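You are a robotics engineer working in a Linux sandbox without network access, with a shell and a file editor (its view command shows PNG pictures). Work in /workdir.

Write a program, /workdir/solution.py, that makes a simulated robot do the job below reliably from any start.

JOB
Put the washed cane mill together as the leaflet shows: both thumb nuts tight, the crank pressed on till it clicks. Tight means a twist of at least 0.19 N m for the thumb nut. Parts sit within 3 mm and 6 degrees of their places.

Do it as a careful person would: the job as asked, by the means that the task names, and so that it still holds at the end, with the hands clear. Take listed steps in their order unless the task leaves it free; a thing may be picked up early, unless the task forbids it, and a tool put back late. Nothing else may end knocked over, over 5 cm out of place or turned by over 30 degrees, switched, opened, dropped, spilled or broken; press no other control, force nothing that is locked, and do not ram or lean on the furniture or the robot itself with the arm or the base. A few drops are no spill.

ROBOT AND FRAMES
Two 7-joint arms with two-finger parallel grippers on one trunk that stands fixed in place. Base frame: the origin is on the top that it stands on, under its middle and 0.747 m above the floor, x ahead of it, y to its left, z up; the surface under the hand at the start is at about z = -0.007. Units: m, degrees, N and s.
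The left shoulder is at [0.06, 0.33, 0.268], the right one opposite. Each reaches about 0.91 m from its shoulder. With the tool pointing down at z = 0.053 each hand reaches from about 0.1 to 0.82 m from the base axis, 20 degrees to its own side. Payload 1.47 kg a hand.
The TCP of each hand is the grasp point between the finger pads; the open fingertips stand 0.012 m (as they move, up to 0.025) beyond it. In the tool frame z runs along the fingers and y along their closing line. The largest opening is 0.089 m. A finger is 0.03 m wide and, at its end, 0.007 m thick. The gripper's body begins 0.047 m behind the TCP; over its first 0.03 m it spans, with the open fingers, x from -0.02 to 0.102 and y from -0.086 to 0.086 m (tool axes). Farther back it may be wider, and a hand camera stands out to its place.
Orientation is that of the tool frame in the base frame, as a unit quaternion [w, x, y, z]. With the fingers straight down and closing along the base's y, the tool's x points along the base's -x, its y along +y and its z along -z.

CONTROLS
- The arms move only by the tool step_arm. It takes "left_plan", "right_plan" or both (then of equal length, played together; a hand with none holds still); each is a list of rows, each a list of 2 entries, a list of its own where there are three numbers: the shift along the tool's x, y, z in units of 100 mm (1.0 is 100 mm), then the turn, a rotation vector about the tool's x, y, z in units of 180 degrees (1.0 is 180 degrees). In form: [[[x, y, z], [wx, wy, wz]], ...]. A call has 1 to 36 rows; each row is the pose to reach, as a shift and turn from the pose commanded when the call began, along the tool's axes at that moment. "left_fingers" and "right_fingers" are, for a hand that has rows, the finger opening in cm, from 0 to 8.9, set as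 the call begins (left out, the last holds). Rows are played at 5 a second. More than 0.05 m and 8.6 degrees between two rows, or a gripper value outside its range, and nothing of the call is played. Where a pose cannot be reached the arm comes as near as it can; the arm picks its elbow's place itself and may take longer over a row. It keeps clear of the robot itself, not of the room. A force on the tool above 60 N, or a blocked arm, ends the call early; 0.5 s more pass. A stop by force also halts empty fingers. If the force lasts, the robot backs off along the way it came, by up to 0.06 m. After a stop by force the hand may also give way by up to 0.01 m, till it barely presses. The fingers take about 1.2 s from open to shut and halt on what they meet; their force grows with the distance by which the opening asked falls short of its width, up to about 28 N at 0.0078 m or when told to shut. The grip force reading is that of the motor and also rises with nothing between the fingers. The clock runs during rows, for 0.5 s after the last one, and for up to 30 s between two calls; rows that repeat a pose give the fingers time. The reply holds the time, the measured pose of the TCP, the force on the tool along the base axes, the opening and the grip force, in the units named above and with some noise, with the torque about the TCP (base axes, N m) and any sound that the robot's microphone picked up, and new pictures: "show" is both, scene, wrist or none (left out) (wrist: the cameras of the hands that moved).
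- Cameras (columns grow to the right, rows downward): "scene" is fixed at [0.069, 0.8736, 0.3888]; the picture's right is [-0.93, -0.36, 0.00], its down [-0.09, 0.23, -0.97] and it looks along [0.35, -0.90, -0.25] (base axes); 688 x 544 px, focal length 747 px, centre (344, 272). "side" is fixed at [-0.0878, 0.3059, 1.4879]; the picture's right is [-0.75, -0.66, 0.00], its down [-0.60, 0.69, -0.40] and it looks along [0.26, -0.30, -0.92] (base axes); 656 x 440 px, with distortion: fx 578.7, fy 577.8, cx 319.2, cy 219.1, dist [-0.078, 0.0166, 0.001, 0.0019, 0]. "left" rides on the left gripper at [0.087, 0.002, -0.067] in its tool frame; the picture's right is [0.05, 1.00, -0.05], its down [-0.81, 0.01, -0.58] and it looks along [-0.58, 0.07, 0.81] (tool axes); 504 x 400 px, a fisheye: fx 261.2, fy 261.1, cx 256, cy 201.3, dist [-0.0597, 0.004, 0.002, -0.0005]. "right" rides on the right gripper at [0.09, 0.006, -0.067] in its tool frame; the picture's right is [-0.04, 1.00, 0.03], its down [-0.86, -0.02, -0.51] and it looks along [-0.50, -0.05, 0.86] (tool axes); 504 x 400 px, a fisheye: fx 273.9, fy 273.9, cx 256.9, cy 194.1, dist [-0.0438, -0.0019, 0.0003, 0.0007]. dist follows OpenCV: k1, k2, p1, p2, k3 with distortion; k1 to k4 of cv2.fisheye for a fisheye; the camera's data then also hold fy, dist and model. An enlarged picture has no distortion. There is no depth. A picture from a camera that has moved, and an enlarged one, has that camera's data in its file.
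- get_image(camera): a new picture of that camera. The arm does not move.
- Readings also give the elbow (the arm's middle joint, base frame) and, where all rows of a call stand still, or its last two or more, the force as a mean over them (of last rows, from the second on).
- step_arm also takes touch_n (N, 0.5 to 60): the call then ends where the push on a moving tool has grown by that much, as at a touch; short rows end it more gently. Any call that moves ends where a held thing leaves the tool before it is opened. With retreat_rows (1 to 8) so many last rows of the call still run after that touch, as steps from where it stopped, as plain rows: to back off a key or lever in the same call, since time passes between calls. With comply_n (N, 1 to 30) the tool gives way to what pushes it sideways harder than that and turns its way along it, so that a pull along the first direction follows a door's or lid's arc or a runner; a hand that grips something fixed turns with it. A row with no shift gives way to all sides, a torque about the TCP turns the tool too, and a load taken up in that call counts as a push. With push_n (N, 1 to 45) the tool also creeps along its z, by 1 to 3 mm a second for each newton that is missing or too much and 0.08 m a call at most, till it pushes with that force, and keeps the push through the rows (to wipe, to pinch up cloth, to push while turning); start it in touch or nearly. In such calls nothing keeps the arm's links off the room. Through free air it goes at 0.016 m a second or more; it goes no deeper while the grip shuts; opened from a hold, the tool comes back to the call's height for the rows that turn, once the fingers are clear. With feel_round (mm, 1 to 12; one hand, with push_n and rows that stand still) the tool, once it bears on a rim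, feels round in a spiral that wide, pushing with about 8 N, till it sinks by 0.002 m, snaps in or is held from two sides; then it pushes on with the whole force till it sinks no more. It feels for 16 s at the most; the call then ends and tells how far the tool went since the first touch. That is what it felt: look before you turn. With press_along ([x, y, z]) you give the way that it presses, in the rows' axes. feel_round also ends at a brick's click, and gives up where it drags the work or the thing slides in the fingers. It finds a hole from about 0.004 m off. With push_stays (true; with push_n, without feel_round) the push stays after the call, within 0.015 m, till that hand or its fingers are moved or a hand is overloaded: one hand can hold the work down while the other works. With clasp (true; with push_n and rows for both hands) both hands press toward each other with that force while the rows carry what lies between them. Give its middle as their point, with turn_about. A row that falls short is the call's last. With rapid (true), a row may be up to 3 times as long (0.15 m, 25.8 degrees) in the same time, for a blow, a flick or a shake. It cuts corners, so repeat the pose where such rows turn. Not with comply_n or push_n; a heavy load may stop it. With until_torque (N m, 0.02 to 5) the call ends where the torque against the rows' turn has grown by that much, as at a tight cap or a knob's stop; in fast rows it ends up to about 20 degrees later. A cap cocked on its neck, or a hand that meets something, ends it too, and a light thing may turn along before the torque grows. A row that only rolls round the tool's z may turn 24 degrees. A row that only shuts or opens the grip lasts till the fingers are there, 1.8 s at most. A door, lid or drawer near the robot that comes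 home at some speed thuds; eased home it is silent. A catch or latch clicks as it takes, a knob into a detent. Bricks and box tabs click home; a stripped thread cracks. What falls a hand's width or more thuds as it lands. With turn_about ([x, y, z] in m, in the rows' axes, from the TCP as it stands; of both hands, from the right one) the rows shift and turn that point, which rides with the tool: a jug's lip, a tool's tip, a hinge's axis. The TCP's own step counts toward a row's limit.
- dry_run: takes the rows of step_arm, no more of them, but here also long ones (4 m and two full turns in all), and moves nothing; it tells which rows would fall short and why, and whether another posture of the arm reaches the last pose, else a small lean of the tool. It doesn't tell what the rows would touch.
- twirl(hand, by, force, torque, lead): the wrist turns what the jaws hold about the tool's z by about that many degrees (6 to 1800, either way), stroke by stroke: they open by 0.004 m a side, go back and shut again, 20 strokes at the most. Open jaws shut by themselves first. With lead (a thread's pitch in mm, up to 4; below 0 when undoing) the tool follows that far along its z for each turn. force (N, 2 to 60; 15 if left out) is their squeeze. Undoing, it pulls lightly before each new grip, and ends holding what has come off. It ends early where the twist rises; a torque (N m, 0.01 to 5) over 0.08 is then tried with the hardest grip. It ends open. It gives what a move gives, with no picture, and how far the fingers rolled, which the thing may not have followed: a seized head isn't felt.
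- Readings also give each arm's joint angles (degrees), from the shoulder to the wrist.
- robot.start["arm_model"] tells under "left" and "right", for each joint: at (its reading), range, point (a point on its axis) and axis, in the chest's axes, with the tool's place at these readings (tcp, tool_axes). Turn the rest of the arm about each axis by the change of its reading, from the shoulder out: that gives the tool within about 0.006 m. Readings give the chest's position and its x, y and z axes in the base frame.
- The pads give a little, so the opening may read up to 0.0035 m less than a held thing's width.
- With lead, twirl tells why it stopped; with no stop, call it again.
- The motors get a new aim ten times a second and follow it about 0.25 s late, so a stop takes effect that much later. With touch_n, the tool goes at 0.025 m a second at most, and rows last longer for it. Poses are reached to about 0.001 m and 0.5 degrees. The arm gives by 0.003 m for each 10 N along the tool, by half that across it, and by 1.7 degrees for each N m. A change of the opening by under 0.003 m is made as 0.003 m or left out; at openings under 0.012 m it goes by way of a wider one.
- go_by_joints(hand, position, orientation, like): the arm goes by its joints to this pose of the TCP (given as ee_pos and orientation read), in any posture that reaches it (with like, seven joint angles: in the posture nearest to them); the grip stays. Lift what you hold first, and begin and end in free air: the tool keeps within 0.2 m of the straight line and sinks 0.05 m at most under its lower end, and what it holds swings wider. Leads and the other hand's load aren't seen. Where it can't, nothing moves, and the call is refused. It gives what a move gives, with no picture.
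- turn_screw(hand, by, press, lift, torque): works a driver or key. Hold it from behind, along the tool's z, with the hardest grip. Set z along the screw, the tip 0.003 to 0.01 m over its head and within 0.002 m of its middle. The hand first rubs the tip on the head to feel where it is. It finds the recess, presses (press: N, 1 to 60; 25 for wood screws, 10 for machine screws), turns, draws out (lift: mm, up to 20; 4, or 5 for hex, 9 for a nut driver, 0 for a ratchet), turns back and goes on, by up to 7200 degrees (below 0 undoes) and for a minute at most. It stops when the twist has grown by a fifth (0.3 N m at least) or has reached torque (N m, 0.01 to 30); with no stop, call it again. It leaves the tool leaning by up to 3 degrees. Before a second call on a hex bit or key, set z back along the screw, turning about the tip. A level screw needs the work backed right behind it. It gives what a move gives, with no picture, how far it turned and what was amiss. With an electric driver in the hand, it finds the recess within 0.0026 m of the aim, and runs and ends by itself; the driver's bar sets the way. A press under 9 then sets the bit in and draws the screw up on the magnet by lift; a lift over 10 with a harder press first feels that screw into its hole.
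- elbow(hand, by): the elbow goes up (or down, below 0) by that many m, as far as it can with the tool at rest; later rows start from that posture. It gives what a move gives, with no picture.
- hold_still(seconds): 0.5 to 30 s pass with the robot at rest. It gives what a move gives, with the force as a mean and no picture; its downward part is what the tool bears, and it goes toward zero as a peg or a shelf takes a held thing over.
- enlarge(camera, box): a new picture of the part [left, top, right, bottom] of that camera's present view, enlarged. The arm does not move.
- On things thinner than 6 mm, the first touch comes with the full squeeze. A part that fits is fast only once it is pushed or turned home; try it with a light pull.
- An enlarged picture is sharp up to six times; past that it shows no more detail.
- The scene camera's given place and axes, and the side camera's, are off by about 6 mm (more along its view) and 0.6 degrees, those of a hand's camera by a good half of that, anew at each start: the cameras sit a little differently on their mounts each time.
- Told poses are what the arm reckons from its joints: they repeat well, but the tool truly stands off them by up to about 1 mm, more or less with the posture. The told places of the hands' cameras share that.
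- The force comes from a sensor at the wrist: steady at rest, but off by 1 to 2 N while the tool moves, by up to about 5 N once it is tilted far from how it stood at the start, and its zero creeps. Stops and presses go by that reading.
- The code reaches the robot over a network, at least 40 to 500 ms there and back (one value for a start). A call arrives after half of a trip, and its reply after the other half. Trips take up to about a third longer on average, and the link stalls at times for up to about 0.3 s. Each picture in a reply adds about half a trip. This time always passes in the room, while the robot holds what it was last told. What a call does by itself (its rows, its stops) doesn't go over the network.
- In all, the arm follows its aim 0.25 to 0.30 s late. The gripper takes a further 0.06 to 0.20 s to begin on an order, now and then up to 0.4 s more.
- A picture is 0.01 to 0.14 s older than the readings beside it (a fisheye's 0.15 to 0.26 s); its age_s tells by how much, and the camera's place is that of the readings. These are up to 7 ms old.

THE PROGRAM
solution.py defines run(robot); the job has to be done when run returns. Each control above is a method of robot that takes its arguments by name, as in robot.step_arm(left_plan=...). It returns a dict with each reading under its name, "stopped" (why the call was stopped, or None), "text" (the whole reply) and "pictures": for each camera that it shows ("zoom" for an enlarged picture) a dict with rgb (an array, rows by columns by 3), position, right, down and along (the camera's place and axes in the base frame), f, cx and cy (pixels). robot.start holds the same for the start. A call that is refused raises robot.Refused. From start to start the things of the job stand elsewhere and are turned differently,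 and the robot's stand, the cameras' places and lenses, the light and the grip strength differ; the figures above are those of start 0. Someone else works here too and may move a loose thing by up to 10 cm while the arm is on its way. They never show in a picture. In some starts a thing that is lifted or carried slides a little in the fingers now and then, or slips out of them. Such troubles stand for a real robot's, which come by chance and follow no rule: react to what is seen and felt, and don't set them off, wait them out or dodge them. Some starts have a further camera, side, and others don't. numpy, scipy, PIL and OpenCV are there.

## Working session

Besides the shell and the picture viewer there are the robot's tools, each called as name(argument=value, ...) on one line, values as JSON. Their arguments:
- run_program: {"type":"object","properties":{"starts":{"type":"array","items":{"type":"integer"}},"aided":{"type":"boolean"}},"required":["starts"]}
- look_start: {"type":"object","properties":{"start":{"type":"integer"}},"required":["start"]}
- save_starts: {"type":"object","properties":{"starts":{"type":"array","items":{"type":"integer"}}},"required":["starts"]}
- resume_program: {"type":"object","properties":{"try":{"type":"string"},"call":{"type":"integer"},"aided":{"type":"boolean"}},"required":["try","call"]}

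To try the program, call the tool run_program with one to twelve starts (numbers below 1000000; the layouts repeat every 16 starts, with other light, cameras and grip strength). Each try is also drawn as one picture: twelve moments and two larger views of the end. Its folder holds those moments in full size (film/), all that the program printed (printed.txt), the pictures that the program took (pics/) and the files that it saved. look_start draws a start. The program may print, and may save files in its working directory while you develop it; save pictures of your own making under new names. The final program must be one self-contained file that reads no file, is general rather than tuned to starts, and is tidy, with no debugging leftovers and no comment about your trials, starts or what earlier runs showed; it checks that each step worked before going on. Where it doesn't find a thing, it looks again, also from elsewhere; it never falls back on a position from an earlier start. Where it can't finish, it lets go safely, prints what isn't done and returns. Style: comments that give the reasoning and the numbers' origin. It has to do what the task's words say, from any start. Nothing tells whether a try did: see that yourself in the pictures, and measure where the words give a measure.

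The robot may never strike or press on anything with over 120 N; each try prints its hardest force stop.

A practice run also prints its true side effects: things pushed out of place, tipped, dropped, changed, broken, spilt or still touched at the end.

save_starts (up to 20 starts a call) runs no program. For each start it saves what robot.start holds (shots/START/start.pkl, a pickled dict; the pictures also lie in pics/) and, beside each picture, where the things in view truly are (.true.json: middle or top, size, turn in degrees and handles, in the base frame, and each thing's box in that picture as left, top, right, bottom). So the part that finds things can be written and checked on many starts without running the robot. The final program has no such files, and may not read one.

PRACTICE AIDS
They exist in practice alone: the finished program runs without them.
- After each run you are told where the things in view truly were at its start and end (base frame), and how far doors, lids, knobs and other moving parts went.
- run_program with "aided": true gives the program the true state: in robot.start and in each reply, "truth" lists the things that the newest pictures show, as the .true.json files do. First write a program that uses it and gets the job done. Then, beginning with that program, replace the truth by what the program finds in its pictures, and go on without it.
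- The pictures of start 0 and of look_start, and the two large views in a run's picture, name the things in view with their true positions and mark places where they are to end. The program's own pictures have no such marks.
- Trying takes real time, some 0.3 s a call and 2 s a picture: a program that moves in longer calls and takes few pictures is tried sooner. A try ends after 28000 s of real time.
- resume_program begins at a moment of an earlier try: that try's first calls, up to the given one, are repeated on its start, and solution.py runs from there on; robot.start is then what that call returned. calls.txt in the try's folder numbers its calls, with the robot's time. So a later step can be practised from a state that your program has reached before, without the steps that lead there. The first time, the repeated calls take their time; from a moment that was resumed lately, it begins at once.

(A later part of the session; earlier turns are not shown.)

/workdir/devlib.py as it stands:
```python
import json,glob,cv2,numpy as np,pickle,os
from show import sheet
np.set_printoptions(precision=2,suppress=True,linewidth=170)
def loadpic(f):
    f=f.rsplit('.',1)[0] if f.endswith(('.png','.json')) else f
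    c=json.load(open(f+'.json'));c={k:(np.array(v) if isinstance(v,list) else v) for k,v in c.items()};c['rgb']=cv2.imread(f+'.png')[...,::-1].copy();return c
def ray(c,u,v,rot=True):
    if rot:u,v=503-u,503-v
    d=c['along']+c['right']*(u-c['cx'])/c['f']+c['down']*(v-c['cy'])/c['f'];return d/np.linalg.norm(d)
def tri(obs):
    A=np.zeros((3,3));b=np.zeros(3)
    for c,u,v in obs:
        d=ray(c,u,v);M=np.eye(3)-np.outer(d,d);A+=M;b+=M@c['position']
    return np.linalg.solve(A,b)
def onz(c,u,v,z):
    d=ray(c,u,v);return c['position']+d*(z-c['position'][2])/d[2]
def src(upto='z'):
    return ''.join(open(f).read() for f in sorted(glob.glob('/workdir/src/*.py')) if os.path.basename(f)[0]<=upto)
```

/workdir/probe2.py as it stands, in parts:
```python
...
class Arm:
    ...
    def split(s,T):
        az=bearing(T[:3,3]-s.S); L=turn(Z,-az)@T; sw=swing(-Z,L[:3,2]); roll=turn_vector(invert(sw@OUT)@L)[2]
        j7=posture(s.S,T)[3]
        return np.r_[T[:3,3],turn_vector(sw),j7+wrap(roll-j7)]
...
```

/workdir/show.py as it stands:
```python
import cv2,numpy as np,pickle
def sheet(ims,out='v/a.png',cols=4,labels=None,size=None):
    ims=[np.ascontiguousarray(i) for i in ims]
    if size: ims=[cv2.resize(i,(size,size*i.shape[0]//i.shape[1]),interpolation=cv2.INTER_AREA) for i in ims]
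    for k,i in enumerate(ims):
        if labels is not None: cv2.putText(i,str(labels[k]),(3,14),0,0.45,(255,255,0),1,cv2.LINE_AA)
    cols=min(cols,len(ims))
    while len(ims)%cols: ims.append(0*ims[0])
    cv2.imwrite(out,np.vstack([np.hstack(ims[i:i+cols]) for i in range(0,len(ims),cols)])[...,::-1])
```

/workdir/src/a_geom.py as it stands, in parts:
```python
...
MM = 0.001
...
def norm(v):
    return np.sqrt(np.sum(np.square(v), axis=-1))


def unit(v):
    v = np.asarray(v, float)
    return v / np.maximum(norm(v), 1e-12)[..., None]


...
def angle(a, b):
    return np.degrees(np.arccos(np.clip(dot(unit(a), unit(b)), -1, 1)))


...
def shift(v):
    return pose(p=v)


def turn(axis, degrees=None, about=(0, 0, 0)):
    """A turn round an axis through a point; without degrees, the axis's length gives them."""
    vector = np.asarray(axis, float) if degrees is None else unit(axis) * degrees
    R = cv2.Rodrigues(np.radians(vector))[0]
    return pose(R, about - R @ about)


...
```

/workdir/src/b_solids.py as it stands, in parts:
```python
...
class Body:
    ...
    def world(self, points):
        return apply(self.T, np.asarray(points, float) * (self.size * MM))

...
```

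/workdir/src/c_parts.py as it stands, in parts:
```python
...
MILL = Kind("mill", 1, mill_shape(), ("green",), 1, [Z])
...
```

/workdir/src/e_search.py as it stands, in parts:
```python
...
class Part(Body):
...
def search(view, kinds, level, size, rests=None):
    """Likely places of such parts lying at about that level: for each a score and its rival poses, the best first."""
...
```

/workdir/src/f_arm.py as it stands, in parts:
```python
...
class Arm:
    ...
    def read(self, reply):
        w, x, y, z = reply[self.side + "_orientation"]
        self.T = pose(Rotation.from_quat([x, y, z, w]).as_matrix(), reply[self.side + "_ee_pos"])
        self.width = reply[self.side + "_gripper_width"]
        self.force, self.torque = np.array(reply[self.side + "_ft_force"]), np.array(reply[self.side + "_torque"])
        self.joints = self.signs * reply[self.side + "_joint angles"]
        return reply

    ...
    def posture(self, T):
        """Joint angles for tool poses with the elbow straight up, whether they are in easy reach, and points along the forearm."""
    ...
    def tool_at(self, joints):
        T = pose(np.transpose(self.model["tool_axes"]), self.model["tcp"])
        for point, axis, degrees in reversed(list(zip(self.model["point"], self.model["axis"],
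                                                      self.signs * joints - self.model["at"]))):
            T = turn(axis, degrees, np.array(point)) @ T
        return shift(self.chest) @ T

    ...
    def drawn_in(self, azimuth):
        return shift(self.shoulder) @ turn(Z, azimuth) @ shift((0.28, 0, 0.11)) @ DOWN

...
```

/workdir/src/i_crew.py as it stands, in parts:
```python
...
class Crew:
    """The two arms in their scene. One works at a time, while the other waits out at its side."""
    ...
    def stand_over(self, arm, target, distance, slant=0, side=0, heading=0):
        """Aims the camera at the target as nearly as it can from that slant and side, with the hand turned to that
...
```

run_program(starts=[1,2,3,4,5,7,8,9,27,12,13,14], aided=true)

```text
start 1: the program crashed; ended at 44 s after 29 calls; force stops 0; side effects: none; picture: runs/014_start1/film.png
truly, at the start (base frame, m): short-axle roller middle [0.089, 0.13, 0.053], turned 12.0 degrees; long-axle roller middle [0.219, 0.014, 0.075], turned -109.0 degrees; short-axle roller middle [0.289, 0.553, 0.053], turned -75.0 degrees; flanged bush middle [0.191, 0.316, 0.006], turned 132.0 degrees; flanged bush middle [0.547, 0.375, 0.006], turned 175.0 degrees; flanged bush middle [0.42, 0.178, 0.006], turned -106.0 degrees; flanged bush middle [0.236, 0.309, 0.006], turned -1.0 degrees; flanged bush middle [0.547, 0.487, 0.006], turned -101.0 degrees; flanged bush middle [0.513, 0.005, 0.006], turned -169.0 degrees; mill top plate middle [0.236, -0.216, 0.017], turned -100.0 degrees; feed plate middle [0.368, -0.256, 0.037], turned -91.0 degrees; juice chute middle [0.319, -0.145, 0.011], turned -81.0 degrees; tasting cup middle [0.105, -0.15, 0.012], turned -45.0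 degrees; juice strainer middle [0.434, -0.3, 0.01], turned 173.0 degrees; thumb nut middle [0.229, 0.18, 0.004], turned 131.0 degrees; thumb nut middle [0.3, -0.39, 0.004], turned 163.0 degrees
truly, at the end (base frame, m): short-axle roller middle [0.089, 0.13, 0.053], turned 12.0 degrees; long-axle roller middle [0.219, 0.014, 0.075], turned -109.0 degrees; short-axle roller middle [0.289, 0.553, 0.053], turned -75.0 degrees; flanged bush middle [0.191, 0.316, 0.006], turned 132.0 degrees; flanged bush middle [0.547, 0.375, 0.006], turned 175.0 degrees; flanged bush middle [0.42, 0.178, 0.006], turned -106.0 degrees; flanged bush middle [0.236, 0.309, 0.006], turned -1.0 degrees; flanged bush middle [0.547, 0.487, 0.006], turned -101.0 degrees; flanged bush middle [0.513, 0.005, 0.006], turned -169.0 degrees; mill top plate middle [0.236, -0.216, 0.017], turned -100.0 degrees; feed plate middle [0.368, -0.256, 0.037], turned -91.0 degrees; juice chute middle [0.319, -0.145, 0.011], turned -81.0 degrees; tasting cup middle [0.105, -0.15, 0.012], turned -45.0 degrees; juice strainer middle [0.434, -0.3, 0.01], turned 173.0 degrees; thumb nut middle [0.229, 0.18, 0.004], turned 131.0 degrees; thumb nut middle [0.3, -0.39, 0.004], turned 163.0 degrees
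Traceback (most recent call last):
  File "solution.py", line 1052, in run
    c.find_mill(); c.calibrate()
                   ~~~~~~~~~~~^^
  File "solution.py", line 986, in calibrate
    self.stand_over(arm, mill.world((0, -25, 50)), *station)
    ~~~~~~~~~~~~~~~^^^^^^^^^^^^^^^^^^^^^^^^^^^^^^^^^^^^^^^^^
  File "solution.py", line 961, in stand_over
    raise Trouble("there is no place to look from")
<run_path>.Trouble: there is no place to look from

start 2: the program crashed; ended at 45 s after 27 calls; force stops 0; side effects: none; picture: runs/014_start2/film.png
truly, at the start (base frame, m): short-axle roller middle [0.458, 0.131, 0.054], turned 17.0 degrees; long-axle roller middle [0.145, 0.492, 0.066], turned 164.0 degrees; short-axle roller middle [0.426, 0.671, 0.025], turned -174.0 degrees; flanged bush middle [0.53, 0.291, 0.007], turned 176.0 degrees; flanged bush middle [0.571, 0.348, 0.007], turned 29.0 degrees; flanged bush middle [0.321, 0.394, 0.013], turned -143.0 degrees; flanged bush middle [0.452, 0.28, 0.007], turned 107.0 degrees; flanged bush middle [0.493, 0.345, 0.007], turned 115.0 degrees; flanged bush middle [0.195, 0.17, 0.007], turned -81.0 degrees; mill top plate middle [0.273, -0.123, 0.018], turned -85.0 degrees; feed plate middle [0.377, -0.21, 0.038], turned -76.0 degrees; juice chute middle [0.182, -0.109, 0.006], turned 123.0 degrees; tasting cup middle [0.459, -0.39, 0.013], turned 72.0 degrees; juice strainer middle [0.347, -0.366, 0.006], turned -2.0 degrees; thumb nut middle [0.381, 0.048, 0.006], turned 158.0 degrees; thumb nut middle [0.431, 0.205, 0.005], turned 84.0 degrees
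truly, at the end (base frame, m): short-axle roller middle [0.458, 0.131, 0.054], turned 17.0 degrees; long-axle roller middle [0.145, 0.492, 0.066], turned 164.0 degrees; short-axle roller middle [0.426, 0.671, 0.025], turned -174.0 degrees; flanged bush middle [0.53, 0.291, 0.007], turned 176.0 degrees; flanged bush middle [0.571, 0.348, 0.007], turned 29.0 degrees; flanged bush middle [0.321, 0.394, 0.013], turned -143.0 degrees; flanged bush middle [0.452, 0.28, 0.007], turned 107.0 degrees; flanged bush middle [0.493, 0.345, 0.007], turned 115.0 degrees; flanged bush middle [0.195, 0.17, 0.007], turned -81.0 degrees; mill top plate middle [0.273, -0.123, 0.018], turned -85.0 degrees; feed plate middle [0.377, -0.21, 0.038], turned -76.0 degrees; juice chute middle [0.182, -0.109, 0.006], turned 123.0 degrees; tasting cup middle [0.459, -0.39, 0.013], turned 72.0 degrees; juice strainer middle [0.347, -0.366, 0.006], turned -2.0 degrees; thumb nut middle [0.381, 0.048, 0.006], turned 158.0 degrees; thumb nut middle [0.431, 0.205, 0.005], turned 84.0 degrees
Traceback (most recent call last):
  File "solution.py", line 1052, in run
    c.find_mill(); c.calibrate()
                   ~~~~~~~~~~~^^
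  File "solution.py", line 986, in calibrate
    self.stand_over(arm, mill.world((0, -25, 50)), *station)
    ~~~~~~~~~~~~~~~^^^^^^^^^^^^^^^^^^^^^^^^^^^^^^^^^^^^^^^^^
  File "solution.py", line 961, in stand_over
    raise Trouble("there is no place to look from")
<run_path>.Trouble: there is no place to look from

start 3: the program crashed; ended at 51 s after 28 calls; force stops 0; side effects: none; picture: runs/014_start3/film.png
truly, at the start (base frame, m): short-axle roller middle [0.547, 0.215, 0.052], turned -10.0 degrees; long-axle roller middle [0.239, 0.037, 0.067], turned 90.0 degrees; short-axle roller middle [0.447, 0.437, 0.052], turned -29.0 degrees; flanged bush middle [0.164, 0.49, 0.005], turned -30.0 degrees; flanged bush middle [0.525, 0.328, 0.005], turned -123.0 degrees; flanged bush middle [0.266, 0.11, 0.005], turned 33.0 degrees; flanged bush middle [0.358, 0.564, 0.005], turned 12.0 degrees; flanged bush middle [0.24, 0.221, 0.005], turned -148.0 degrees; flanged bush middle [0.169, 0.411, 0.005], turned 164.0 degrees; mill top plate middle [0.286, -0.186, 0.016], turned -85.0 degrees; feed plate middle [0.421, -0.269, 0.036], turned -92.0 degrees; juice chute middle [0.451, 0.037, 0.005], turned -139.0 degrees; tasting cup middle [0.531, 0.111, 0.011], turned 140.0 degrees; juice strainer middle [0.356, -0.295, 0.01], turned -104.0 degrees; thumb nut middle [0.108, -0.148, 0.003], turned 172.0 degrees; thumb nut middle [0.484, -0.146, 0.003], turned -8.0 degrees
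truly, at the end (base frame, m): short-axle roller middle [0.547, 0.215, 0.052], turned -10.0 degrees; long-axle roller middle [0.239, 0.037, 0.067], turned 90.0 degrees; short-axle roller middle [0.447, 0.437, 0.052], turned -29.0 degrees; flanged bush middle [0.164, 0.49, 0.005], turned -30.0 degrees; flanged bush middle [0.525, 0.328, 0.005], turned -123.0 degrees; flanged bush middle [0.266, 0.11, 0.005], turned 33.0 degrees; flanged bush middle [0.358, 0.564, 0.005], turned 12.0 degrees; flanged bush middle [0.24, 0.221, 0.005], turned -148.0 degrees; flanged bush middle [0.169, 0.411, 0.005], turned 164.0 degrees; mill top plate middle [0.286, -0.186, 0.016], turned -85.0 degrees; feed plate middle [0.421, -0.269, 0.036], turned -92.0 degrees; juice chute middle [0.451, 0.037, 0.005], turned -139.0 degrees; tasting cup middle [0.531, 0.111, 0.011], turned 140.0 degrees; juice strainer middle [0.356, -0.295, 0.01], turned -104.0 degrees; thumb nut middle [0.108, -0.148, 0.003], turned 172.0 degrees; thumb nut middle [0.484, -0.146, 0.003], turned -8.0 degrees
Traceback (most recent call last):
  File "solution.py", line 1052, in run
    c.find_mill(); c.calibrate()
                   ~~~~~~~~~~~^^
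  File "solution.py", line 986, in calibrate
    self.stand_over(arm, mill.world((0, -25, 50)), *station)
    ~~~~~~~~~~~~~~~^^^^^^^^^^^^^^^^^^^^^^^^^^^^^^^^^^^^^^^^^
  File "solution.py", line 961, in stand_over
    raise Trouble("there is no place to look from")
<run_path>.Trouble: there is no place to look from

start 4: the program crashed; ended at 37 s after 19 calls; force stops 0; side effects: none; picture: runs/014_start4/film.png
truly, at the start (base frame, m): short-axle roller middle [0.301, 0.263, 0.049], turned -180.0 degrees; long-axle roller middle [0.181, 0.257, 0.061], turned 127.0 degrees; short-axle roller middle [0.532, 0.645, 0.049], turned -122.0 degrees; flanged bush middle [0.627, 0.253, 0.001], turned 54.0 degrees; flanged bush middle [0.546, 0.292, 0.001], turned 71.0 degrees; flanged bush middle [0.48, 0.201, 0.001], turned 176.0 degrees; flanged bush middle [0.247, 0.52, 0.001], turned -90.0 degrees; flanged bush middle [0.3, 0.653, 0.001], turned -4.0 degrees; flanged bush middle [0.343, 0.452, 0.007], turned -30.0 degrees; mill top plate middle [0.208, -0.101, 0.013], turned -89.0 degrees; feed plate middle [0.376, -0.193, 0.033], turned -99.0 degrees; juice chute middle [0.439, 0.072, 0.001], turned -168.0 degrees; tasting cup middle [0.292, -0.109, 0.013], turned 96.0 degrees; juice strainer middle [0.228, -0.354, 0.001], turned 160.0 degrees; thumb nut middle [0.469, 0.127, -0.001], turned 80.0 degrees; thumb nut middle [0.373, -0.373, -0.001], turned 176.0 degrees
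truly, at the end (base frame, m): short-axle roller middle [0.301, 0.263, 0.049], turned -180.0 degrees; long-axle roller middle [0.181, 0.257, 0.061], turned 127.0 degrees; short-axle roller middle [0.532, 0.645, 0.049], turned -122.0 degrees; flanged bush middle [0.627, 0.253, 0.001], turned 54.0 degrees; flanged bush middle [0.546, 0.292, 0.001], turned 71.0 degrees; flanged bush middle [0.48, 0.201, 0.001], turned 176.0 degrees; flanged bush middle [0.247, 0.52, 0.001], turned -90.0 degrees; flanged bush middle [0.3, 0.653, 0.001], turned -4.0 degrees; flanged bush middle [0.343, 0.452, 0.007], turned -30.0 degrees; mill top plate middle [0.208, -0.101, 0.013], turned -89.0 degrees; feed plate middle [0.376, -0.193, 0.033], turned -99.0 degrees; juice chute middle [0.439, 0.072, 0.001], turned -168.0 degrees; tasting cup middle [0.292, -0.109, 0.013], turned 96.0 degrees; juice strainer middle [0.228, -0.354, 0.001], turned 160.0 degrees; thumb nut middle [0.469, 0.127, -0.001], turned 80.0 degrees; thumb nut middle [0.373, -0.373, -0.001], turned 176.0 degrees
Traceback (most recent call last):
  File "solution.py", line 1052, in run
    c.find_mill(); c.calibrate()
                   ~~~~~~~~~~~^^
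  File "solution.py", line 986, in calibrate
    self.stand_over(arm, mill.world((0, -25, 50)), *station)
    ~~~~~~~~~~~~~~~^^^^^^^^^^^^^^^^^^^^^^^^^^^^^^^^^^^^^^^^^
  File "solution.py", line 959, in stand_over
    self.travel(arm, T)
    ~~~~~~~~~~~^^^^^^^^
  File "solution.py", line 942, in travel
    self.swing(arm, T)
    ~~~~~~~~~~^^^^^^^^
  File "solution.py", line 931, in swing
    if stopped := arm.swing_to(stop)["stopped"]:
                  ~~~~~~~~~~~~^^^^^^
  File "solution.py", line 815, in swing_to
    return self.call("go_by_joints", hand=self.side, position=T[:3, 3].tolist(), orientation=[w, x, y, z],
           ~~~~~~~~~^^^^^^^^^^^^^^^^^^^^^^^^^^^^^^^^^^^^^^^^^^^^^^^^^^^^^^^^^^^^^^^^^^^^^^^^^^^^^^^^^^^^^^
  File "solution.py", line 1036, in _dcall
    r = _call(self, control, **k)
  File "solution.py", line 766, in call
    raise Trouble(f"{control} was refused: {refusal}") from None
<run_path>.Trouble: go_by_joints was refused: it found no way there; nothing moved

start 5: the program crashed; ended at 44 s after 27 calls; force stops 0; side effects: none; picture: runs/014_start5/film.png
truly, at the start (base frame, m): short-axle roller middle [0.487, -0.039, 0.049], turned 24.0 degrees; long-axle roller middle [0.111, 0.202, 0.062], turned 25.0 degrees; short-axle roller middle [0.461, 0.068, 0.049], turned 90.0 degrees; flanged bush middle [0.578, 0.008, 0.0], turned 73.0 degrees; flanged bush middle [0.35, 0.18, 0.006], turned -63.0 degrees; flanged bush middle [0.508, 0.291, 0.004], turned 73.0 degrees; flanged bush middle [0.535, 0.365, 0.0], turned -76.0 degrees; flanged bush middle [0.448, 0.368, 0.0], turned -162.0 degrees; flanged bush middle [0.185, 0.008, 0.0], turned 96.0 degrees; mill top plate middle [0.242, -0.338, 0.012], turned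 -96.0 degrees; feed plate middle [0.361, -0.427, 0.033], turned -100.0 degrees; juice chute middle [0.364, -0.61, 0.0], turned 154.0 degrees; tasting cup middle [0.108, -0.114, 0.006], turned 51.0 degrees; juice strainer middle [0.2, -0.536, 0.0], turned -62.0 degrees; thumb nut middle [0.046, -0.184, -0.002], turned 147.0 degrees; thumb nut middle [0.322, -0.379, 0.004], turned 153.0 degrees
truly, at the end (base frame, m): short-axle roller middle [0.487, -0.039, 0.049], turned 24.0 degrees; long-axle roller middle [0.111, 0.202, 0.062], turned 25.0 degrees; short-axle roller middle [0.461, 0.068, 0.049], turned 90.0 degrees; flanged bush middle [0.578, 0.008, 0.0], turned 73.0 degrees; flanged bush middle [0.35, 0.18, 0.006], turned -63.0 degrees; flanged bush middle [0.508, 0.291, 0.004], turned 73.0 degrees; flanged bush middle [0.535, 0.365, 0.0], turned -76.0 degrees; flanged bush middle [0.448, 0.368, 0.0], turned -162.0 degrees; flanged bush middle [0.185, 0.008, 0.0], turned 96.0 degrees; mill top plate middle [0.242, -0.338, 0.012], turned -96.0 degrees; feed plate middle [0.361, -0.427, 0.033], turned -100.0 degrees; juice chute middle [0.364, -0.61, 0.0], turned 154.0 degrees; tasting cup middle [0.108, -0.114, 0.006], turned 51.0 degrees; juice strainer middle [0.2, -0.536, 0.0], turned -62.0 degrees; thumb nut middle [0.046, -0.184, -0.002], turned 147.0 degrees; thumb nut middle [0.322, -0.379, 0.004], turned 153.0 degrees
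Traceback (most recent call last):
  File "solution.py", line 1052, in run
    c.find_mill(); c.calibrate()
                   ~~~~~~~~~~~^^
  File "solution.py", line 986, in calibrate
    self.stand_over(arm, mill.world((0, -25, 50)), *station)
    ~~~~~~~~~~~~~~~^^^^^^^^^^^^^^^^^^^^^^^^^^^^^^^^^^^^^^^^^
  File "solution.py", line 961, in stand_over
    raise Trouble("there is no place to look from")
<run_path>.Trouble: there is no place to look from

start 7: the program crashed; ended at 40 s after 25 calls; force stops 0; side effects: none; picture: runs/014_start7/film.png
truly, at the start (base frame, m): short-axle roller middle [0.427, 0.397, 0.054], turned 168.0 degrees; long-axle roller middle [0.196, 0.067, 0.065], turned 28.0 degrees; short-axle roller middle [0.081, 0.449, 0.054], turned 19.0 degrees; flanged bush middle [0.107, 0.202, 0.008], turned -47.0 degrees; flanged bush middle [0.483, 0.215, 0.008], turned -132.0 degrees; flanged bush middle [0.353, 0.094, 0.008], turned -144.0 degrees; flanged bush middle [0.5, 0.12, 0.008], turned 164.0 degrees; flanged bush middle [0.207, 0.14, 0.008], turned 4.0 degrees; flanged bush middle [0.289, 0.235, 0.013], turned 102.0 degrees; mill top plate middle [0.193, -0.287, 0.019], turned -99.0 degrees; feed plate middle [0.311, -0.358, 0.038], turned -97.0 degrees; juice chute middle [0.267, -0.31, 0.013], turned 69.0 degrees; tasting cup middle [0.315, -0.23, 0.019], turned 161.0 degrees; juice strainer middle [0.379, -0.38, 0.01], turned -150.0 degrees; thumb nut middle [0.174, -0.126, 0.006], turned 65.0 degrees; thumb nut middle [0.117, 0.021, 0.006], turned -19.0 degrees
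truly, at the end (base frame, m): short-axle roller middle [0.427, 0.397, 0.054], turned 168.0 degrees; long-axle roller middle [0.196, 0.067, 0.065], turned 28.0 degrees; short-axle roller middle [0.081, 0.449, 0.054], turned 19.0 degrees; flanged bush middle [0.107, 0.202, 0.008], turned -47.0 degrees; flanged bush middle [0.483, 0.215, 0.008], turned -132.0 degrees; flanged bush middle [0.353, 0.094, 0.008], turned -144.0 degrees; flanged bush middle [0.5, 0.12, 0.008], turned 164.0 degrees; flanged bush middle [0.207, 0.14, 0.008], turned 4.0 degrees; flanged bush middle [0.289, 0.235, 0.013], turned 102.0 degrees; mill top plate middle [0.193, -0.287, 0.019], turned -99.0 degrees; feed plate middle [0.311, -0.358, 0.038], turned -97.0 degrees; juice chute middle [0.267, -0.31, 0.013], turned 69.0 degrees; tasting cup middle [0.315, -0.23, 0.019], turned 161.0 degrees; juice strainer middle [0.379, -0.38, 0.01], turned -150.0 degrees; thumb nut middle [0.174, -0.126, 0.006], turned 65.0 degrees; thumb nut middle [0.117, 0.021, 0.006], turned -19.0 degrees
Traceback (most recent call last):
  File "solution.py", line 1052, in run
    c.find_mill(); c.calibrate()
                   ~~~~~~~~~~~^^
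  File "solution.py", line 986, in calibrate
    self.stand_over(arm, mill.world((0, -25, 50)), *station)
    ~~~~~~~~~~~~~~~^^^^^^^^^^^^^^^^^^^^^^^^^^^^^^^^^^^^^^^^^
  File "solution.py", line 959, in stand_over
    self.travel(arm, T)
    ~~~~~~~~~~~^^^^^^^^
  File "solution.py", line 942, in travel
    self.swing(arm, T)
    ~~~~~~~~~~^^^^^^^^
  File "solution.py", line 931, in swing
    if stopped := arm.swing_to(stop)["stopped"]:
                  ~~~~~~~~~~~~^^^^^^
  File "solution.py", line 815, in swing_to
    return self.call("go_by_joints", hand=self.side, position=T[:3, 3].tolist(), orientation=[w, x, y, z],
           ~~~~~~~~~^^^^^^^^^^^^^^^^^^^^^^^^^^^^^^^^^^^^^^^^^^^^^^^^^^^^^^^^^^^^^^^^^^^^^^^^^^^^^^^^^^^^^^
  File "solution.py", line 1036, in _dcall
    r = _call(self, control, **k)
  File "solution.py", line 766, in call
    raise Trouble(f"{control} was refused: {refusal}") from None
<run_path>.Trouble: go_by_joints was refused: it found no way there; nothing moved

start 8: the program crashed; ended at 43 s after 25 calls; force stops 0; side effects: none; picture: runs/014_start8/film.png
truly, at the start (base frame, m): short-axle roller middle [0.483, 0.014, 0.055], turned 46.0 degrees; long-axle roller middle [0.16, -0.072, 0.068], turned -90.0 degrees; short-axle roller middle [0.493, 0.315, 0.055], turned 85.0 degrees; flanged bush middle [0.279, 0.421, 0.007], turned -149.0 degrees; flanged bush middle [0.26, 0.115, 0.013], turned -95.0 degrees; flanged bush middle [0.527, -0.108, 0.007], turned -129.0 degrees; flanged bush middle [0.094, 0.115, 0.007], turned -69.0 degrees; flanged bush middle [0.235, -0.005, 0.007], turned -173.0 degrees; flanged bush middle [0.27, 0.338, 0.013], turned -136.0 degrees; mill top plate middle [0.282, -0.389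, 0.019], turned -102.0 degrees; feed plate middle [0.414, -0.408, 0.039], turned -75.0 degrees; juice chute middle [0.5, -0.213, 0.007], turned 130.0 degrees; tasting cup middle [0.169, -0.352, 0.013], turned 49.0 degrees; juice strainer middle [0.365, -0.442, 0.012], turned -7.0 degrees; thumb nut middle [0.462, -0.105, 0.005], turned -41.0 degrees; thumb nut middle [0.419, -0.563, 0.005], turned 93.0 degrees
truly, at the end (base frame, m): short-axle roller middle [0.483, 0.014, 0.055], turned 46.0 degrees; long-axle roller middle [0.16, -0.072, 0.068], turned -90.0 degrees; short-axle roller middle [0.493, 0.315, 0.055], turned 85.0 degrees; flanged bush middle [0.279, 0.421, 0.007], turned -149.0 degrees; flanged bush middle [0.26, 0.115, 0.013], turned -95.0 degrees; flanged bush middle [0.527, -0.108, 0.007], turned -129.0 degrees; flanged bush middle [0.094, 0.115, 0.007], turned -69.0 degrees; flanged bush middle [0.235, -0.005, 0.007], turned -173.0 degrees; flanged bush middle [0.27, 0.338, 0.013], turned -136.0 degrees; mill top plate middle [0.282, -0.389, 0.019], turned -102.0 degrees; feed plate middle [0.414, -0.408, 0.039], turned -75.0 degrees; juice chute middle [0.5, -0.213, 0.007], turned 130.0 degrees; tasting cup middle [0.169, -0.352, 0.013], turned 49.0 degrees; juice strainer middle [0.365, -0.442, 0.012], turned -7.0 degrees; thumb nut middle [0.462, -0.105, 0.005], turned -41.0 degrees; thumb nut middle [0.419, -0.563, 0.005], turned 93.0 degrees
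Traceback (most recent call last):
  File "solution.py", line 1052, in run
    c.find_mill(); c.calibrate()
                   ~~~~~~~~~~~^^
  File "solution.py", line 986, in calibrate
    self.stand_over(arm, mill.world((0, -25, 50)), *station)
    ~~~~~~~~~~~~~~~^^^^^^^^^^^^^^^^^^^^^^^^^^^^^^^^^^^^^^^^^
  File "solution.py", line 959, in stand_over
    self.travel(arm, T)
    ~~~~~~~~~~~^^^^^^^^
  File "solution.py", line 942, in travel
    self.swing(arm, T)
    ~~~~~~~~~~^^^^^^^^
  File "solution.py", line 931, in swing
    if stopped := arm.swing_to(stop)["stopped"]:
                  ~~~~~~~~~~~~^^^^^^
  File "solution.py", line 815, in swing_to
    return self.call("go_by_joints", hand=self.side, position=T[:3, 3].tolist(), orientation=[w, x, y, z],
           ~~~~~~~~~^^^^^^^^^^^^^^^^^^^^^^^^^^^^^^^^^^^^^^^^^^^^^^^^^^^^^^^^^^^^^^^^^^^^^^^^^^^^^^^^^^^^^^
  File "solution.py", line 1036, in _dcall
    r = _call(self, control, **k)
  File "solution.py", line 766, in call
    raise Trouble(f"{control} was refused: {refusal}") from None
<run_path>.Trouble: go_by_joints was refused: it found no way there; nothing moved

start 9: the program crashed; ended at 45 s after 27 calls; force stops 0; side effects: none; picture: runs/014_start9/film.png
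truly, at the start (base frame, m): short-axle roller middle [0.274, 0.461, 0.032], turned 82.0 degrees; long-axle roller middle [0.514, 0.17, 0.068], turned 180.0 degrees; short-axle roller middle [0.296, 0.278, 0.056], turned -93.0 degrees; flanged bush middle [0.203, 0.192, 0.009], turned 8.0 degrees; flanged bush middle [0.115, 0.448, 0.009], turned -73.0 degrees; flanged bush middle [0.218, 0.129, 0.009], turned -96.0 degrees; flanged bush middle [0.231, 0.538, 0.009], turned 170.0 degrees; flanged bush middle [0.366, 0.614, 0.009], turned 173.0 degrees; flanged bush middle [0.194, 0.259, 0.009], turned -7.0 degrees; mill top plate middle [0.251, -0.187, 0.02], turned -93.0 degrees; feed plate middle [0.39, -0.238, 0.04], turned -77.0 degrees; juice chute middle [0.453, -0.25, 0.011], turned -45.0 degrees; tasting cup middle [0.342, -0.426, 0.015], turned 84.0 degrees; juice strainer middle [0.34, -0.138, 0.014], turned 45.0 degrees; thumb nut middle [0.466, -0.392, 0.007], turned -70.0 degrees; thumb nut middle [0.423, 0.001, 0.007], turned -143.0 degrees
truly, at the end (base frame, m): short-axle roller middle [0.274, 0.461, 0.032], turned 82.0 degrees; long-axle roller middle [0.514, 0.17, 0.068], turned 180.0 degrees; short-axle roller middle [0.296, 0.278, 0.056], turned -93.0 degrees; flanged bush middle [0.203, 0.192, 0.009], turned 8.0 degrees; flanged bush middle [0.115, 0.448, 0.009], turned -73.0 degrees; flanged bush middle [0.218, 0.129, 0.009], turned -96.0 degrees; flanged bush middle [0.231, 0.538, 0.009], turned 170.0 degrees; flanged bush middle [0.366, 0.614, 0.009], turned 173.0 degrees; flanged bush middle [0.194, 0.259, 0.009], turned -7.0 degrees; mill top plate middle [0.251, -0.187, 0.02], turned -93.0 degrees; feed plate middle [0.39, -0.238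, 0.04], turned -77.0 degrees; juice chute middle [0.453, -0.25, 0.011], turned -45.0 degrees; tasting cup middle [0.342, -0.426, 0.015], turned 84.0 degrees; juice strainer middle [0.34, -0.138, 0.014], turned 45.0 degrees; thumb nut middle [0.466, -0.392, 0.007], turned -70.0 degrees; thumb nut middle [0.423, 0.001, 0.007], turned -143.0 degrees
Traceback (most recent call last):
  File "solution.py", line 1052, in run
    c.find_mill(); c.calibrate()
                   ~~~~~~~~~~~^^
  File "solution.py", line 986, in calibrate
    self.stand_over(arm, mill.world((0, -25, 50)), *station)
    ~~~~~~~~~~~~~~~^^^^^^^^^^^^^^^^^^^^^^^^^^^^^^^^^^^^^^^^^
  File "solution.py", line 961, in stand_over
    raise Trouble("there is no place to look from")
<run_path>.Trouble: there is no place to look from

start 27: the program crashed; ended at 44 s after 25 calls; force stops 0; side effects: none; picture: runs/014_start27/film.png
truly, at the start (base frame, m): short-axle roller middle [0.529, -0.226, 0.058], turned 112.0 degrees; long-axle roller middle [0.366, 0.244, 0.071], turned -142.0 degrees; short-axle roller middle [0.49, 0.146, 0.028], turned -94.0 degrees; flanged bush middle [0.099, 0.076, 0.01], turned -19.0 degrees; flanged bush middle [0.119, -0.238, 0.01], turned 124.0 degrees; flanged bush middle [0.447, -0.088, 0.01], turned -24.0 degrees; flanged bush middle [0.461, 0.031, 0.01], turned -155.0 degrees; flanged bush middle [0.1, 0.003, 0.01], turned 113.0 degrees; flanged bush middle [0.224, -0.042, 0.015], turned -26.0 degrees; mill top plate middle [0.227, -0.506, 0.021], turned -95.0 degrees; feed plate middle [0.357, -0.592, 0.042], turned -94.0 degrees; juice chute middle [0.396, -0.762, 0.009], turned 22.0 degrees; tasting cup middle [0.063, -0.516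, 0.015], turned 145.0 degrees; juice strainer middle [0.289, -0.573, 0.015], turned -9.0 degrees; thumb nut middle [0.366, -0.189, 0.009], turned 162.0 degrees; thumb nut middle [0.438, -0.331, 0.008], turned 165.0 degrees
truly, at the end (base frame, m): short-axle roller middle [0.529, -0.226, 0.058], turned 112.0 degrees; long-axle roller middle [0.366, 0.244, 0.071], turned -142.0 degrees; short-axle roller middle [0.49, 0.146, 0.028], turned -94.0 degrees; flanged bush middle [0.099, 0.076, 0.01], turned -19.0 degrees; flanged bush middle [0.119, -0.238, 0.01], turned 124.0 degrees; flanged bush middle [0.447, -0.088, 0.01], turned -24.0 degrees; flanged bush middle [0.461, 0.031, 0.01], turned -155.0 degrees; flanged bush middle [0.1, 0.003, 0.01], turned 113.0 degrees; flanged bush middle [0.224, -0.042, 0.015], turned -26.0 degrees; mill top plate middle [0.227, -0.506, 0.021], turned -95.0 degrees; feed plate middle [0.357, -0.592, 0.042], turned -94.0 degrees; juice chute middle [0.396, -0.762, 0.009], turned 22.0 degrees; tasting cup middle [0.063, -0.516, 0.015], turned 145.0 degrees; juice strainer middle [0.289, -0.573, 0.015], turned -9.0 degrees; thumb nut middle [0.366, -0.189, 0.009], turned 162.0 degrees; thumb nut middle [0.438, -0.331, 0.008], turned 165.0 degrees
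Traceback (most recent call last):
  File "solution.py", line 1052, in run
    c.find_mill(); c.calibrate()
                   ~~~~~~~~~~~^^
  File "solution.py", line 986, in calibrate
    self.stand_over(arm, mill.world((0, -25, 50)), *station)
    ~~~~~~~~~~~~~~~^^^^^^^^^^^^^^^^^^^^^^^^^^^^^^^^^^^^^^^^^
  File "solution.py", line 959, in stand_over
    self.travel(arm, T)
    ~~~~~~~~~~~^^^^^^^^
  File "solution.py", line 942, in travel
    self.swing(arm, T)
    ~~~~~~~~~~^^^^^^^^
  File "solution.py", line 931, in swing
    if stopped := arm.swing_to(stop)["stopped"]:
                  ~~~~~~~~~~~~^^^^^^
  File "solution.py", line 815, in swing_to
    return self.call("go_by_joints", hand=self.side, position=T[:3, 3].tolist(), orientation=[w, x, y, z],
           ~~~~~~~~~^^^^^^^^^^^^^^^^^^^^^^^^^^^^^^^^^^^^^^^^^^^^^^^^^^^^^^^^^^^^^^^^^^^^^^^^^^^^^^^^^^^^^^
  File "solution.py", line 1036, in _dcall
    r = _call(self, control, **k)
  File "solution.py", line 766, in call
    raise Trouble(f"{control} was refused: {refusal}") from None
<run_path>.Trouble: go_by_joints was refused: it found no way there; nothing moved

start 12: the program crashed; ended at 39 s after 25 calls; force stops 0; side effects: none; picture: runs/014_start12/film.png
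truly, at the start (base frame, m): short-axle roller middle [0.273, 0.267, 0.032], turned -102.0 degrees; long-axle roller middle [0.195, 0.05, 0.068], turned 108.0 degrees; short-axle roller middle [0.539, 0.294, 0.056], turned -80.0 degrees; flanged bush middle [0.327, 0.2, 0.014], turned -4.0 degrees; flanged bush middle [0.422, 0.46, 0.009], turned 41.0 degrees; flanged bush middle [0.16, -0.114, 0.009], turned -158.0 degrees; flanged bush middle [0.224, 0.437, 0.009], turned -54.0 degrees; flanged bush middle [0.293, 0.147, 0.009], turned 36.0 degrees; flanged bush middle [0.517, 0.035, 0.009], turned -44.0 degrees; mill top plate middle [0.262, -0.306, 0.02], turned -91.0 degrees; feed plate middle [0.382, -0.356, 0.04], turned -88.0 degrees; juice chute middle [0.46, -0.297, 0.01], turned -51.0 degrees; tasting cup middle [0.144, -0.216, 0.014], turned 97.0 degrees; juice strainer middle [0.423, -0.535, 0.008], turned -65.0 degrees; thumb nut middle [0.391, -0.259, 0.012], turned 142.0 degrees; thumb nut middle [0.496, -0.182, 0.007], turned 53.0 degrees
truly, at the end (base frame, m): short-axle roller middle [0.273, 0.267, 0.032], turned -102.0 degrees; long-axle roller middle [0.195, 0.05, 0.068], turned 108.0 degrees; short-axle roller middle [0.539, 0.294, 0.056], turned -80.0 degrees; flanged bush middle [0.327, 0.2, 0.014], turned -4.0 degrees; flanged bush middle [0.422, 0.46, 0.009], turned 41.0 degrees; flanged bush middle [0.16, -0.114, 0.009], turned -158.0 degrees; flanged bush middle [0.224, 0.437, 0.009], turned -54.0 degrees; flanged bush middle [0.293, 0.147, 0.009], turned 36.0 degrees; flanged bush middle [0.517, 0.035, 0.009], turned -44.0 degrees; mill top plate middle [0.262, -0.306, 0.02], turned -91.0 degrees; feed plate middle [0.382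, -0.356, 0.04], turned -88.0 degrees; juice chute middle [0.46, -0.297, 0.01], turned -51.0 degrees; tasting cup middle [0.144, -0.216, 0.014], turned 97.0 degrees; juice strainer middle [0.423, -0.535, 0.008], turned -65.0 degrees; thumb nut middle [0.391, -0.259, 0.012], turned 142.0 degrees; thumb nut middle [0.496, -0.182, 0.007], turned 53.0 degrees
Traceback (most recent call last):
  File "solution.py", line 1052, in run
    c.find_mill(); c.calibrate()
                   ~~~~~~~~~~~^^
  File "solution.py", line 986, in calibrate
    self.stand_over(arm, mill.world((0, -25, 50)), *station)
    ~~~~~~~~~~~~~~~^^^^^^^^^^^^^^^^^^^^^^^^^^^^^^^^^^^^^^^^^
  File "solution.py", line 959, in stand_over
    self.travel(arm, T)
    ~~~~~~~~~~~^^^^^^^^
  File "solution.py", line 942, in travel
    self.swing(arm, T)
    ~~~~~~~~~~^^^^^^^^
  File "solution.py", line 931, in swing
    if stopped := arm.swing_to(stop)["stopped"]:
                  ~~~~~~~~~~~~^^^^^^
  File "solution.py", line 815, in swing_to
    return self.call("go_by_joints", hand=self.side, position=T[:3, 3].tolist(), orientation=[w, x, y, z],
           ~~~~~~~~~^^^^^^^^^^^^^^^^^^^^^^^^^^^^^^^^^^^^^^^^^^^^^^^^^^^^^^^^^^^^^^^^^^^^^^^^^^^^^^^^^^^^^^
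  File "solution.py", line 1036, in _dcall
    r = _call(self, control, **k)
  File "solution.py", line 766, in call
    raise Trouble(f"{control} was refused: {refusal}") from None
<run_path>.Trouble: go_by_joints was refused: it found no way there; nothing moved

start 13: the program crashed; ended at 40 s after 24 calls; force stops 0; side effects: none; picture: runs/014_start13/film.png
truly, at the start (base frame, m): short-axle roller middle [0.624, 0.317, 0.053], turned 160.0 degrees; long-axle roller middle [0.164, 0.494, 0.064], turned 104.0 degrees; short-axle roller middle [0.361, 0.594, 0.053], turned 118.0 degrees; flanged bush middle [0.097, 0.164, 0.007], turned 55.0 degrees; flanged bush middle [0.271, 0.265, 0.009], turned 126.0 degrees; flanged bush middle [0.469, 0.157, 0.007], turned 52.0 degrees; flanged bush middle [0.329, 0.336, 0.012], turned -93.0 degrees; flanged bush middle [0.57, 0.513, 0.007], turned -10.0 degrees; flanged bush middle [0.242, 0.199, 0.007], turned 130.0 degrees; mill top plate middle [0.259, -0.222, 0.018], turned -115.0 degrees; feed plate middle [0.433, -0.26, 0.037], turned -105.0 degrees; juice chute middle [0.168, -0.175, 0.006], turned -171.0 degrees; tasting cup middle [0.444, -0.419, 0.012], turned -90.0 degrees; juice strainer middle [0.323, -0.364, 0.009], turned -165.0 degrees; thumb nut middle [0.229, -0.004, 0.005], turned -33.0 degrees; thumb nut middle [0.353, -0.075, 0.007], turned 20.0 degrees
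truly, at the end (base frame, m): short-axle roller middle [0.624, 0.317, 0.053], turned 160.0 degrees; long-axle roller middle [0.164, 0.494, 0.064], turned 104.0 degrees; short-axle roller middle [0.361, 0.594, 0.053], turned 118.0 degrees; flanged bush middle [0.097, 0.164, 0.007], turned 55.0 degrees; flanged bush middle [0.271, 0.265, 0.009], turned 126.0 degrees; flanged bush middle [0.469, 0.157, 0.007], turned 52.0 degrees; flanged bush middle [0.329, 0.336, 0.012], turned -93.0 degrees; flanged bush middle [0.57, 0.513, 0.007], turned -10.0 degrees; flanged bush middle [0.242, 0.199, 0.007], turned 130.0 degrees; mill top plate middle [0.259, -0.222, 0.018], turned -115.0 degrees; feed plate middle [0.433, -0.26, 0.037], turned -105.0 degrees; juice chute middle [0.168, -0.175, 0.006], turned -171.0 degrees; tasting cup middle [0.444, -0.419, 0.012], turned -90.0 degrees; juice strainer middle [0.323, -0.364, 0.009], turned -165.0 degrees; thumb nut middle [0.229, -0.004, 0.005], turned -33.0 degrees; thumb nut middle [0.353, -0.075, 0.007], turned 20.0 degrees
Traceback (most recent call last):
  File "solution.py", line 1052, in run
    c.find_mill(); c.calibrate()
                   ~~~~~~~~~~~^^
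  File "solution.py", line 986, in calibrate
    self.stand_over(arm, mill.world((0, -25, 50)), *station)
    ~~~~~~~~~~~~~~~^^^^^^^^^^^^^^^^^^^^^^^^^^^^^^^^^^^^^^^^^
  File "solution.py", line 959, in stand_over
    self.travel(arm, T)
    ~~~~~~~~~~~^^^^^^^^
  File "solution.py", line 942, in travel
    self.swing(arm, T)
    ~~~~~~~~~~^^^^^^^^
  File "solution.py", line 931, in swing
    if stopped := arm.swing_to(stop)["stopped"]:
                  ~~~~~~~~~~~~^^^^^^
  File "solution.py", line 815, in swing_to
    return self.call("go_by_joints", hand=self.side, position=T[:3, 3].tolist(), orientation=[w, x, y, z],
           ~~~~~~~~~^^^^^^^^^^^^^^^^^^^^^^^^^^^^^^^^^^^^^^^^^^^^^^^^^^^^^^^^^^^^^^^^^^^^^^^^^^^^^^^^^^^^^^
  File "solution.py", line 1036, in _dcall
    r = _call(self, control, **k)
  File "solution.py", line 766, in call
    raise Trouble(f"{control} was refused: {refusal}") from None
<run_path>.Trouble: go_by_joints was refused: it found no way there; nothing moved

start 14: the program crashed; ended at 40 s after 27 calls; force stops 0; side effects: none; picture: runs/014_start14/film.png
truly, at the start (base frame, m): short-axle roller middle [0.562, -0.005, 0.058], turned -143.0 degrees; long-axle roller middle [0.429, 0.414, 0.07], turned -45.0 degrees; short-axle roller middle [0.462, 0.205, 0.058], turned -88.0 degrees; flanged bush middle [0.141, 0.149, 0.009], turned -129.0 degrees; flanged bush middle [0.275, -0.053, 0.009], turned -139.0 degrees; flanged bush middle [0.213, 0.054, 0.009], turned -6.0 degrees; flanged bush middle [0.167, 0.312, 0.011], turned -61.0 degrees; flanged bush middle [0.42, -0.281, 0.015], turned -178.0 degrees; flanged bush middle [0.195, 0.174, 0.009], turned -8.0 degrees; mill top plate middle [0.316, -0.353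, 0.021], turned -84.0 degrees; feed plate middle [0.476, -0.395, 0.042], turned -83.0 degrees; juice chute middle [0.416, -0.346, 0.015], turned -46.0 degrees; tasting cup middle [0.131, -0.189, 0.015], turned -70.0 degrees; juice strainer middle [0.417, -0.566, 0.009], turned -11.0 degrees; thumb nut middle [0.23, 0.244, 0.013], turned 76.0 degrees; thumb nut middle [0.453, -0.128, 0.008], turned 42.0 degrees
truly, at the end (base frame, m): short-axle roller middle [0.562, -0.005, 0.058], turned -143.0 degrees; long-axle roller middle [0.429, 0.414, 0.07], turned -45.0 degrees; short-axle roller middle [0.462, 0.205, 0.058], turned -88.0 degrees; flanged bush middle [0.141, 0.149, 0.009], turned -129.0 degrees; flanged bush middle [0.275, -0.053, 0.009], turned -139.0 degrees; flanged bush middle [0.213, 0.054, 0.009], turned -6.0 degrees; flanged bush middle [0.167, 0.312, 0.011], turned -61.0 degrees; flanged bush middle [0.42, -0.281, 0.015], turned -178.0 degrees; flanged bush middle [0.195, 0.174, 0.009], turned -8.0 degrees; mill top plate middle [0.316, -0.353, 0.021], turned -84.0 degrees; feed plate middle [0.476, -0.395, 0.042], turned -83.0 degrees; juice chute middle [0.416, -0.346, 0.015], turned -46.0 degrees; tasting cup middle [0.131, -0.189, 0.015], turned -70.0 degrees; juice strainer middle [0.417, -0.566, 0.009], turned -11.0 degrees; thumb nut middle [0.23, 0.244, 0.013], turned 76.0 degrees; thumb nut middle [0.453, -0.128, 0.008], turned 42.0 degrees
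Traceback (most recent call last):
  File "solution.py", line 1052, in run
    c.find_mill(); c.calibrate()
                   ~~~~~~~~~~~^^
  File "solution.py", line 986, in calibrate
    self.stand_over(arm, mill.world((0, -25, 50)), *station)
    ~~~~~~~~~~~~~~~^^^^^^^^^^^^^^^^^^^^^^^^^^^^^^^^^^^^^^^^^
  File "solution.py", line 961, in stand_over
    raise Trouble("there is no place to look from")
<run_path>.Trouble: there is no place to look from
```

```bash
cd /workdir && export OPENBLAS_NUM_THREADS=1 && cat > t_st.py <<'E'
from devlib import *
import re,sys
exec(src())
def log(*a): pass
class R:
    def __init__(s,n): s.start=pickle.load(open(f'shots/{n}/start.pkl','rb'))
for n in map(int,sys.argv[1:]):
    c=Crew(R(n));l=open(f'runs/014_start{n}/log.txt').read()
    m=re.search(r'mill \S+ (\S+) \d+ \[(.*?)\] (\S+)',l);p=np.array(m[2].split(),float)*MM
    c.scene.mill=Part(MILL,shift(p)@turn(Z,float(m[3])),1.0);print(n,m[0])
    for a in c.arms:
        a.T=a.drawn_in(60*np.sign(a.shoulder[1]));a.joints=a.posture(a.T)[0];a.parked=True
        def sw(T,like=None,a=a):
            j=a.posture(T)[0] if like is None else like;way=np.array([a.tool_at(q)[:3,3] for q in np.linspace(a.joints,j,15)]);d=unit(way[-1]-way[0])
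            print('  ',a.side,j.round(),'dev',norm(np.cross(way-way[0],d)).max().round(2),'sink',(min(way[0,2],way[-1,2])-way[:,2].min()).round(3),'tilt',angle(T[:3,2],-Z).round());a.T,a.joints=T,j;return dict(stopped=None)
        a.swing_to=sw;a.settle=lambda f:0
        for st in ((0.56, 0, 0, 0), (0.33, 20, 110, 110), (0.30, 20, 0, 0), (0.33, 20, -110, -110), (0.38, 35, 180, 0),(0.5, 45, 100, 110), (0.5, 45, -100, -110), (0.26, 15, 0, 0)):
            try:c.stand_over(a,c.scene.mill.world((0,-25,50)),*st)
            except Trouble as e:print('   ',st,e)
E
python3 t_st.py 4 27 5
```

```text
4 mill 0.0 0.799 1186 [357.24 173.13   2.85] -104.689Traceback (most recent call last):
  File "<string>", line 764, in call
AttributeError: 'R' object has no attribute 'go_by_joints'

During handling of the above exception, another exception occurred:

Traceback (most recent call last):
  File "/workdir/t_st.py", line 18, in <module>
    try:c.stand_over(a,c.scene.mill.world((0,-25,50)),*st)
        ~~~~~~~~~~~~^^^^^^^^^^^^^^^^^^^^^^^^^^^^^^^^^^^^^^
  File "<string>", line 959, in stand_over
  File "<string>", line 940, in travel
  File "<string>", line 936, in park
  File "<string>", line 931, in swing
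  File "<string>", line 815, in swing_to
  File "<string>", line 765, in call
AttributeError: 'R' object has no attribute 'Refused'
```

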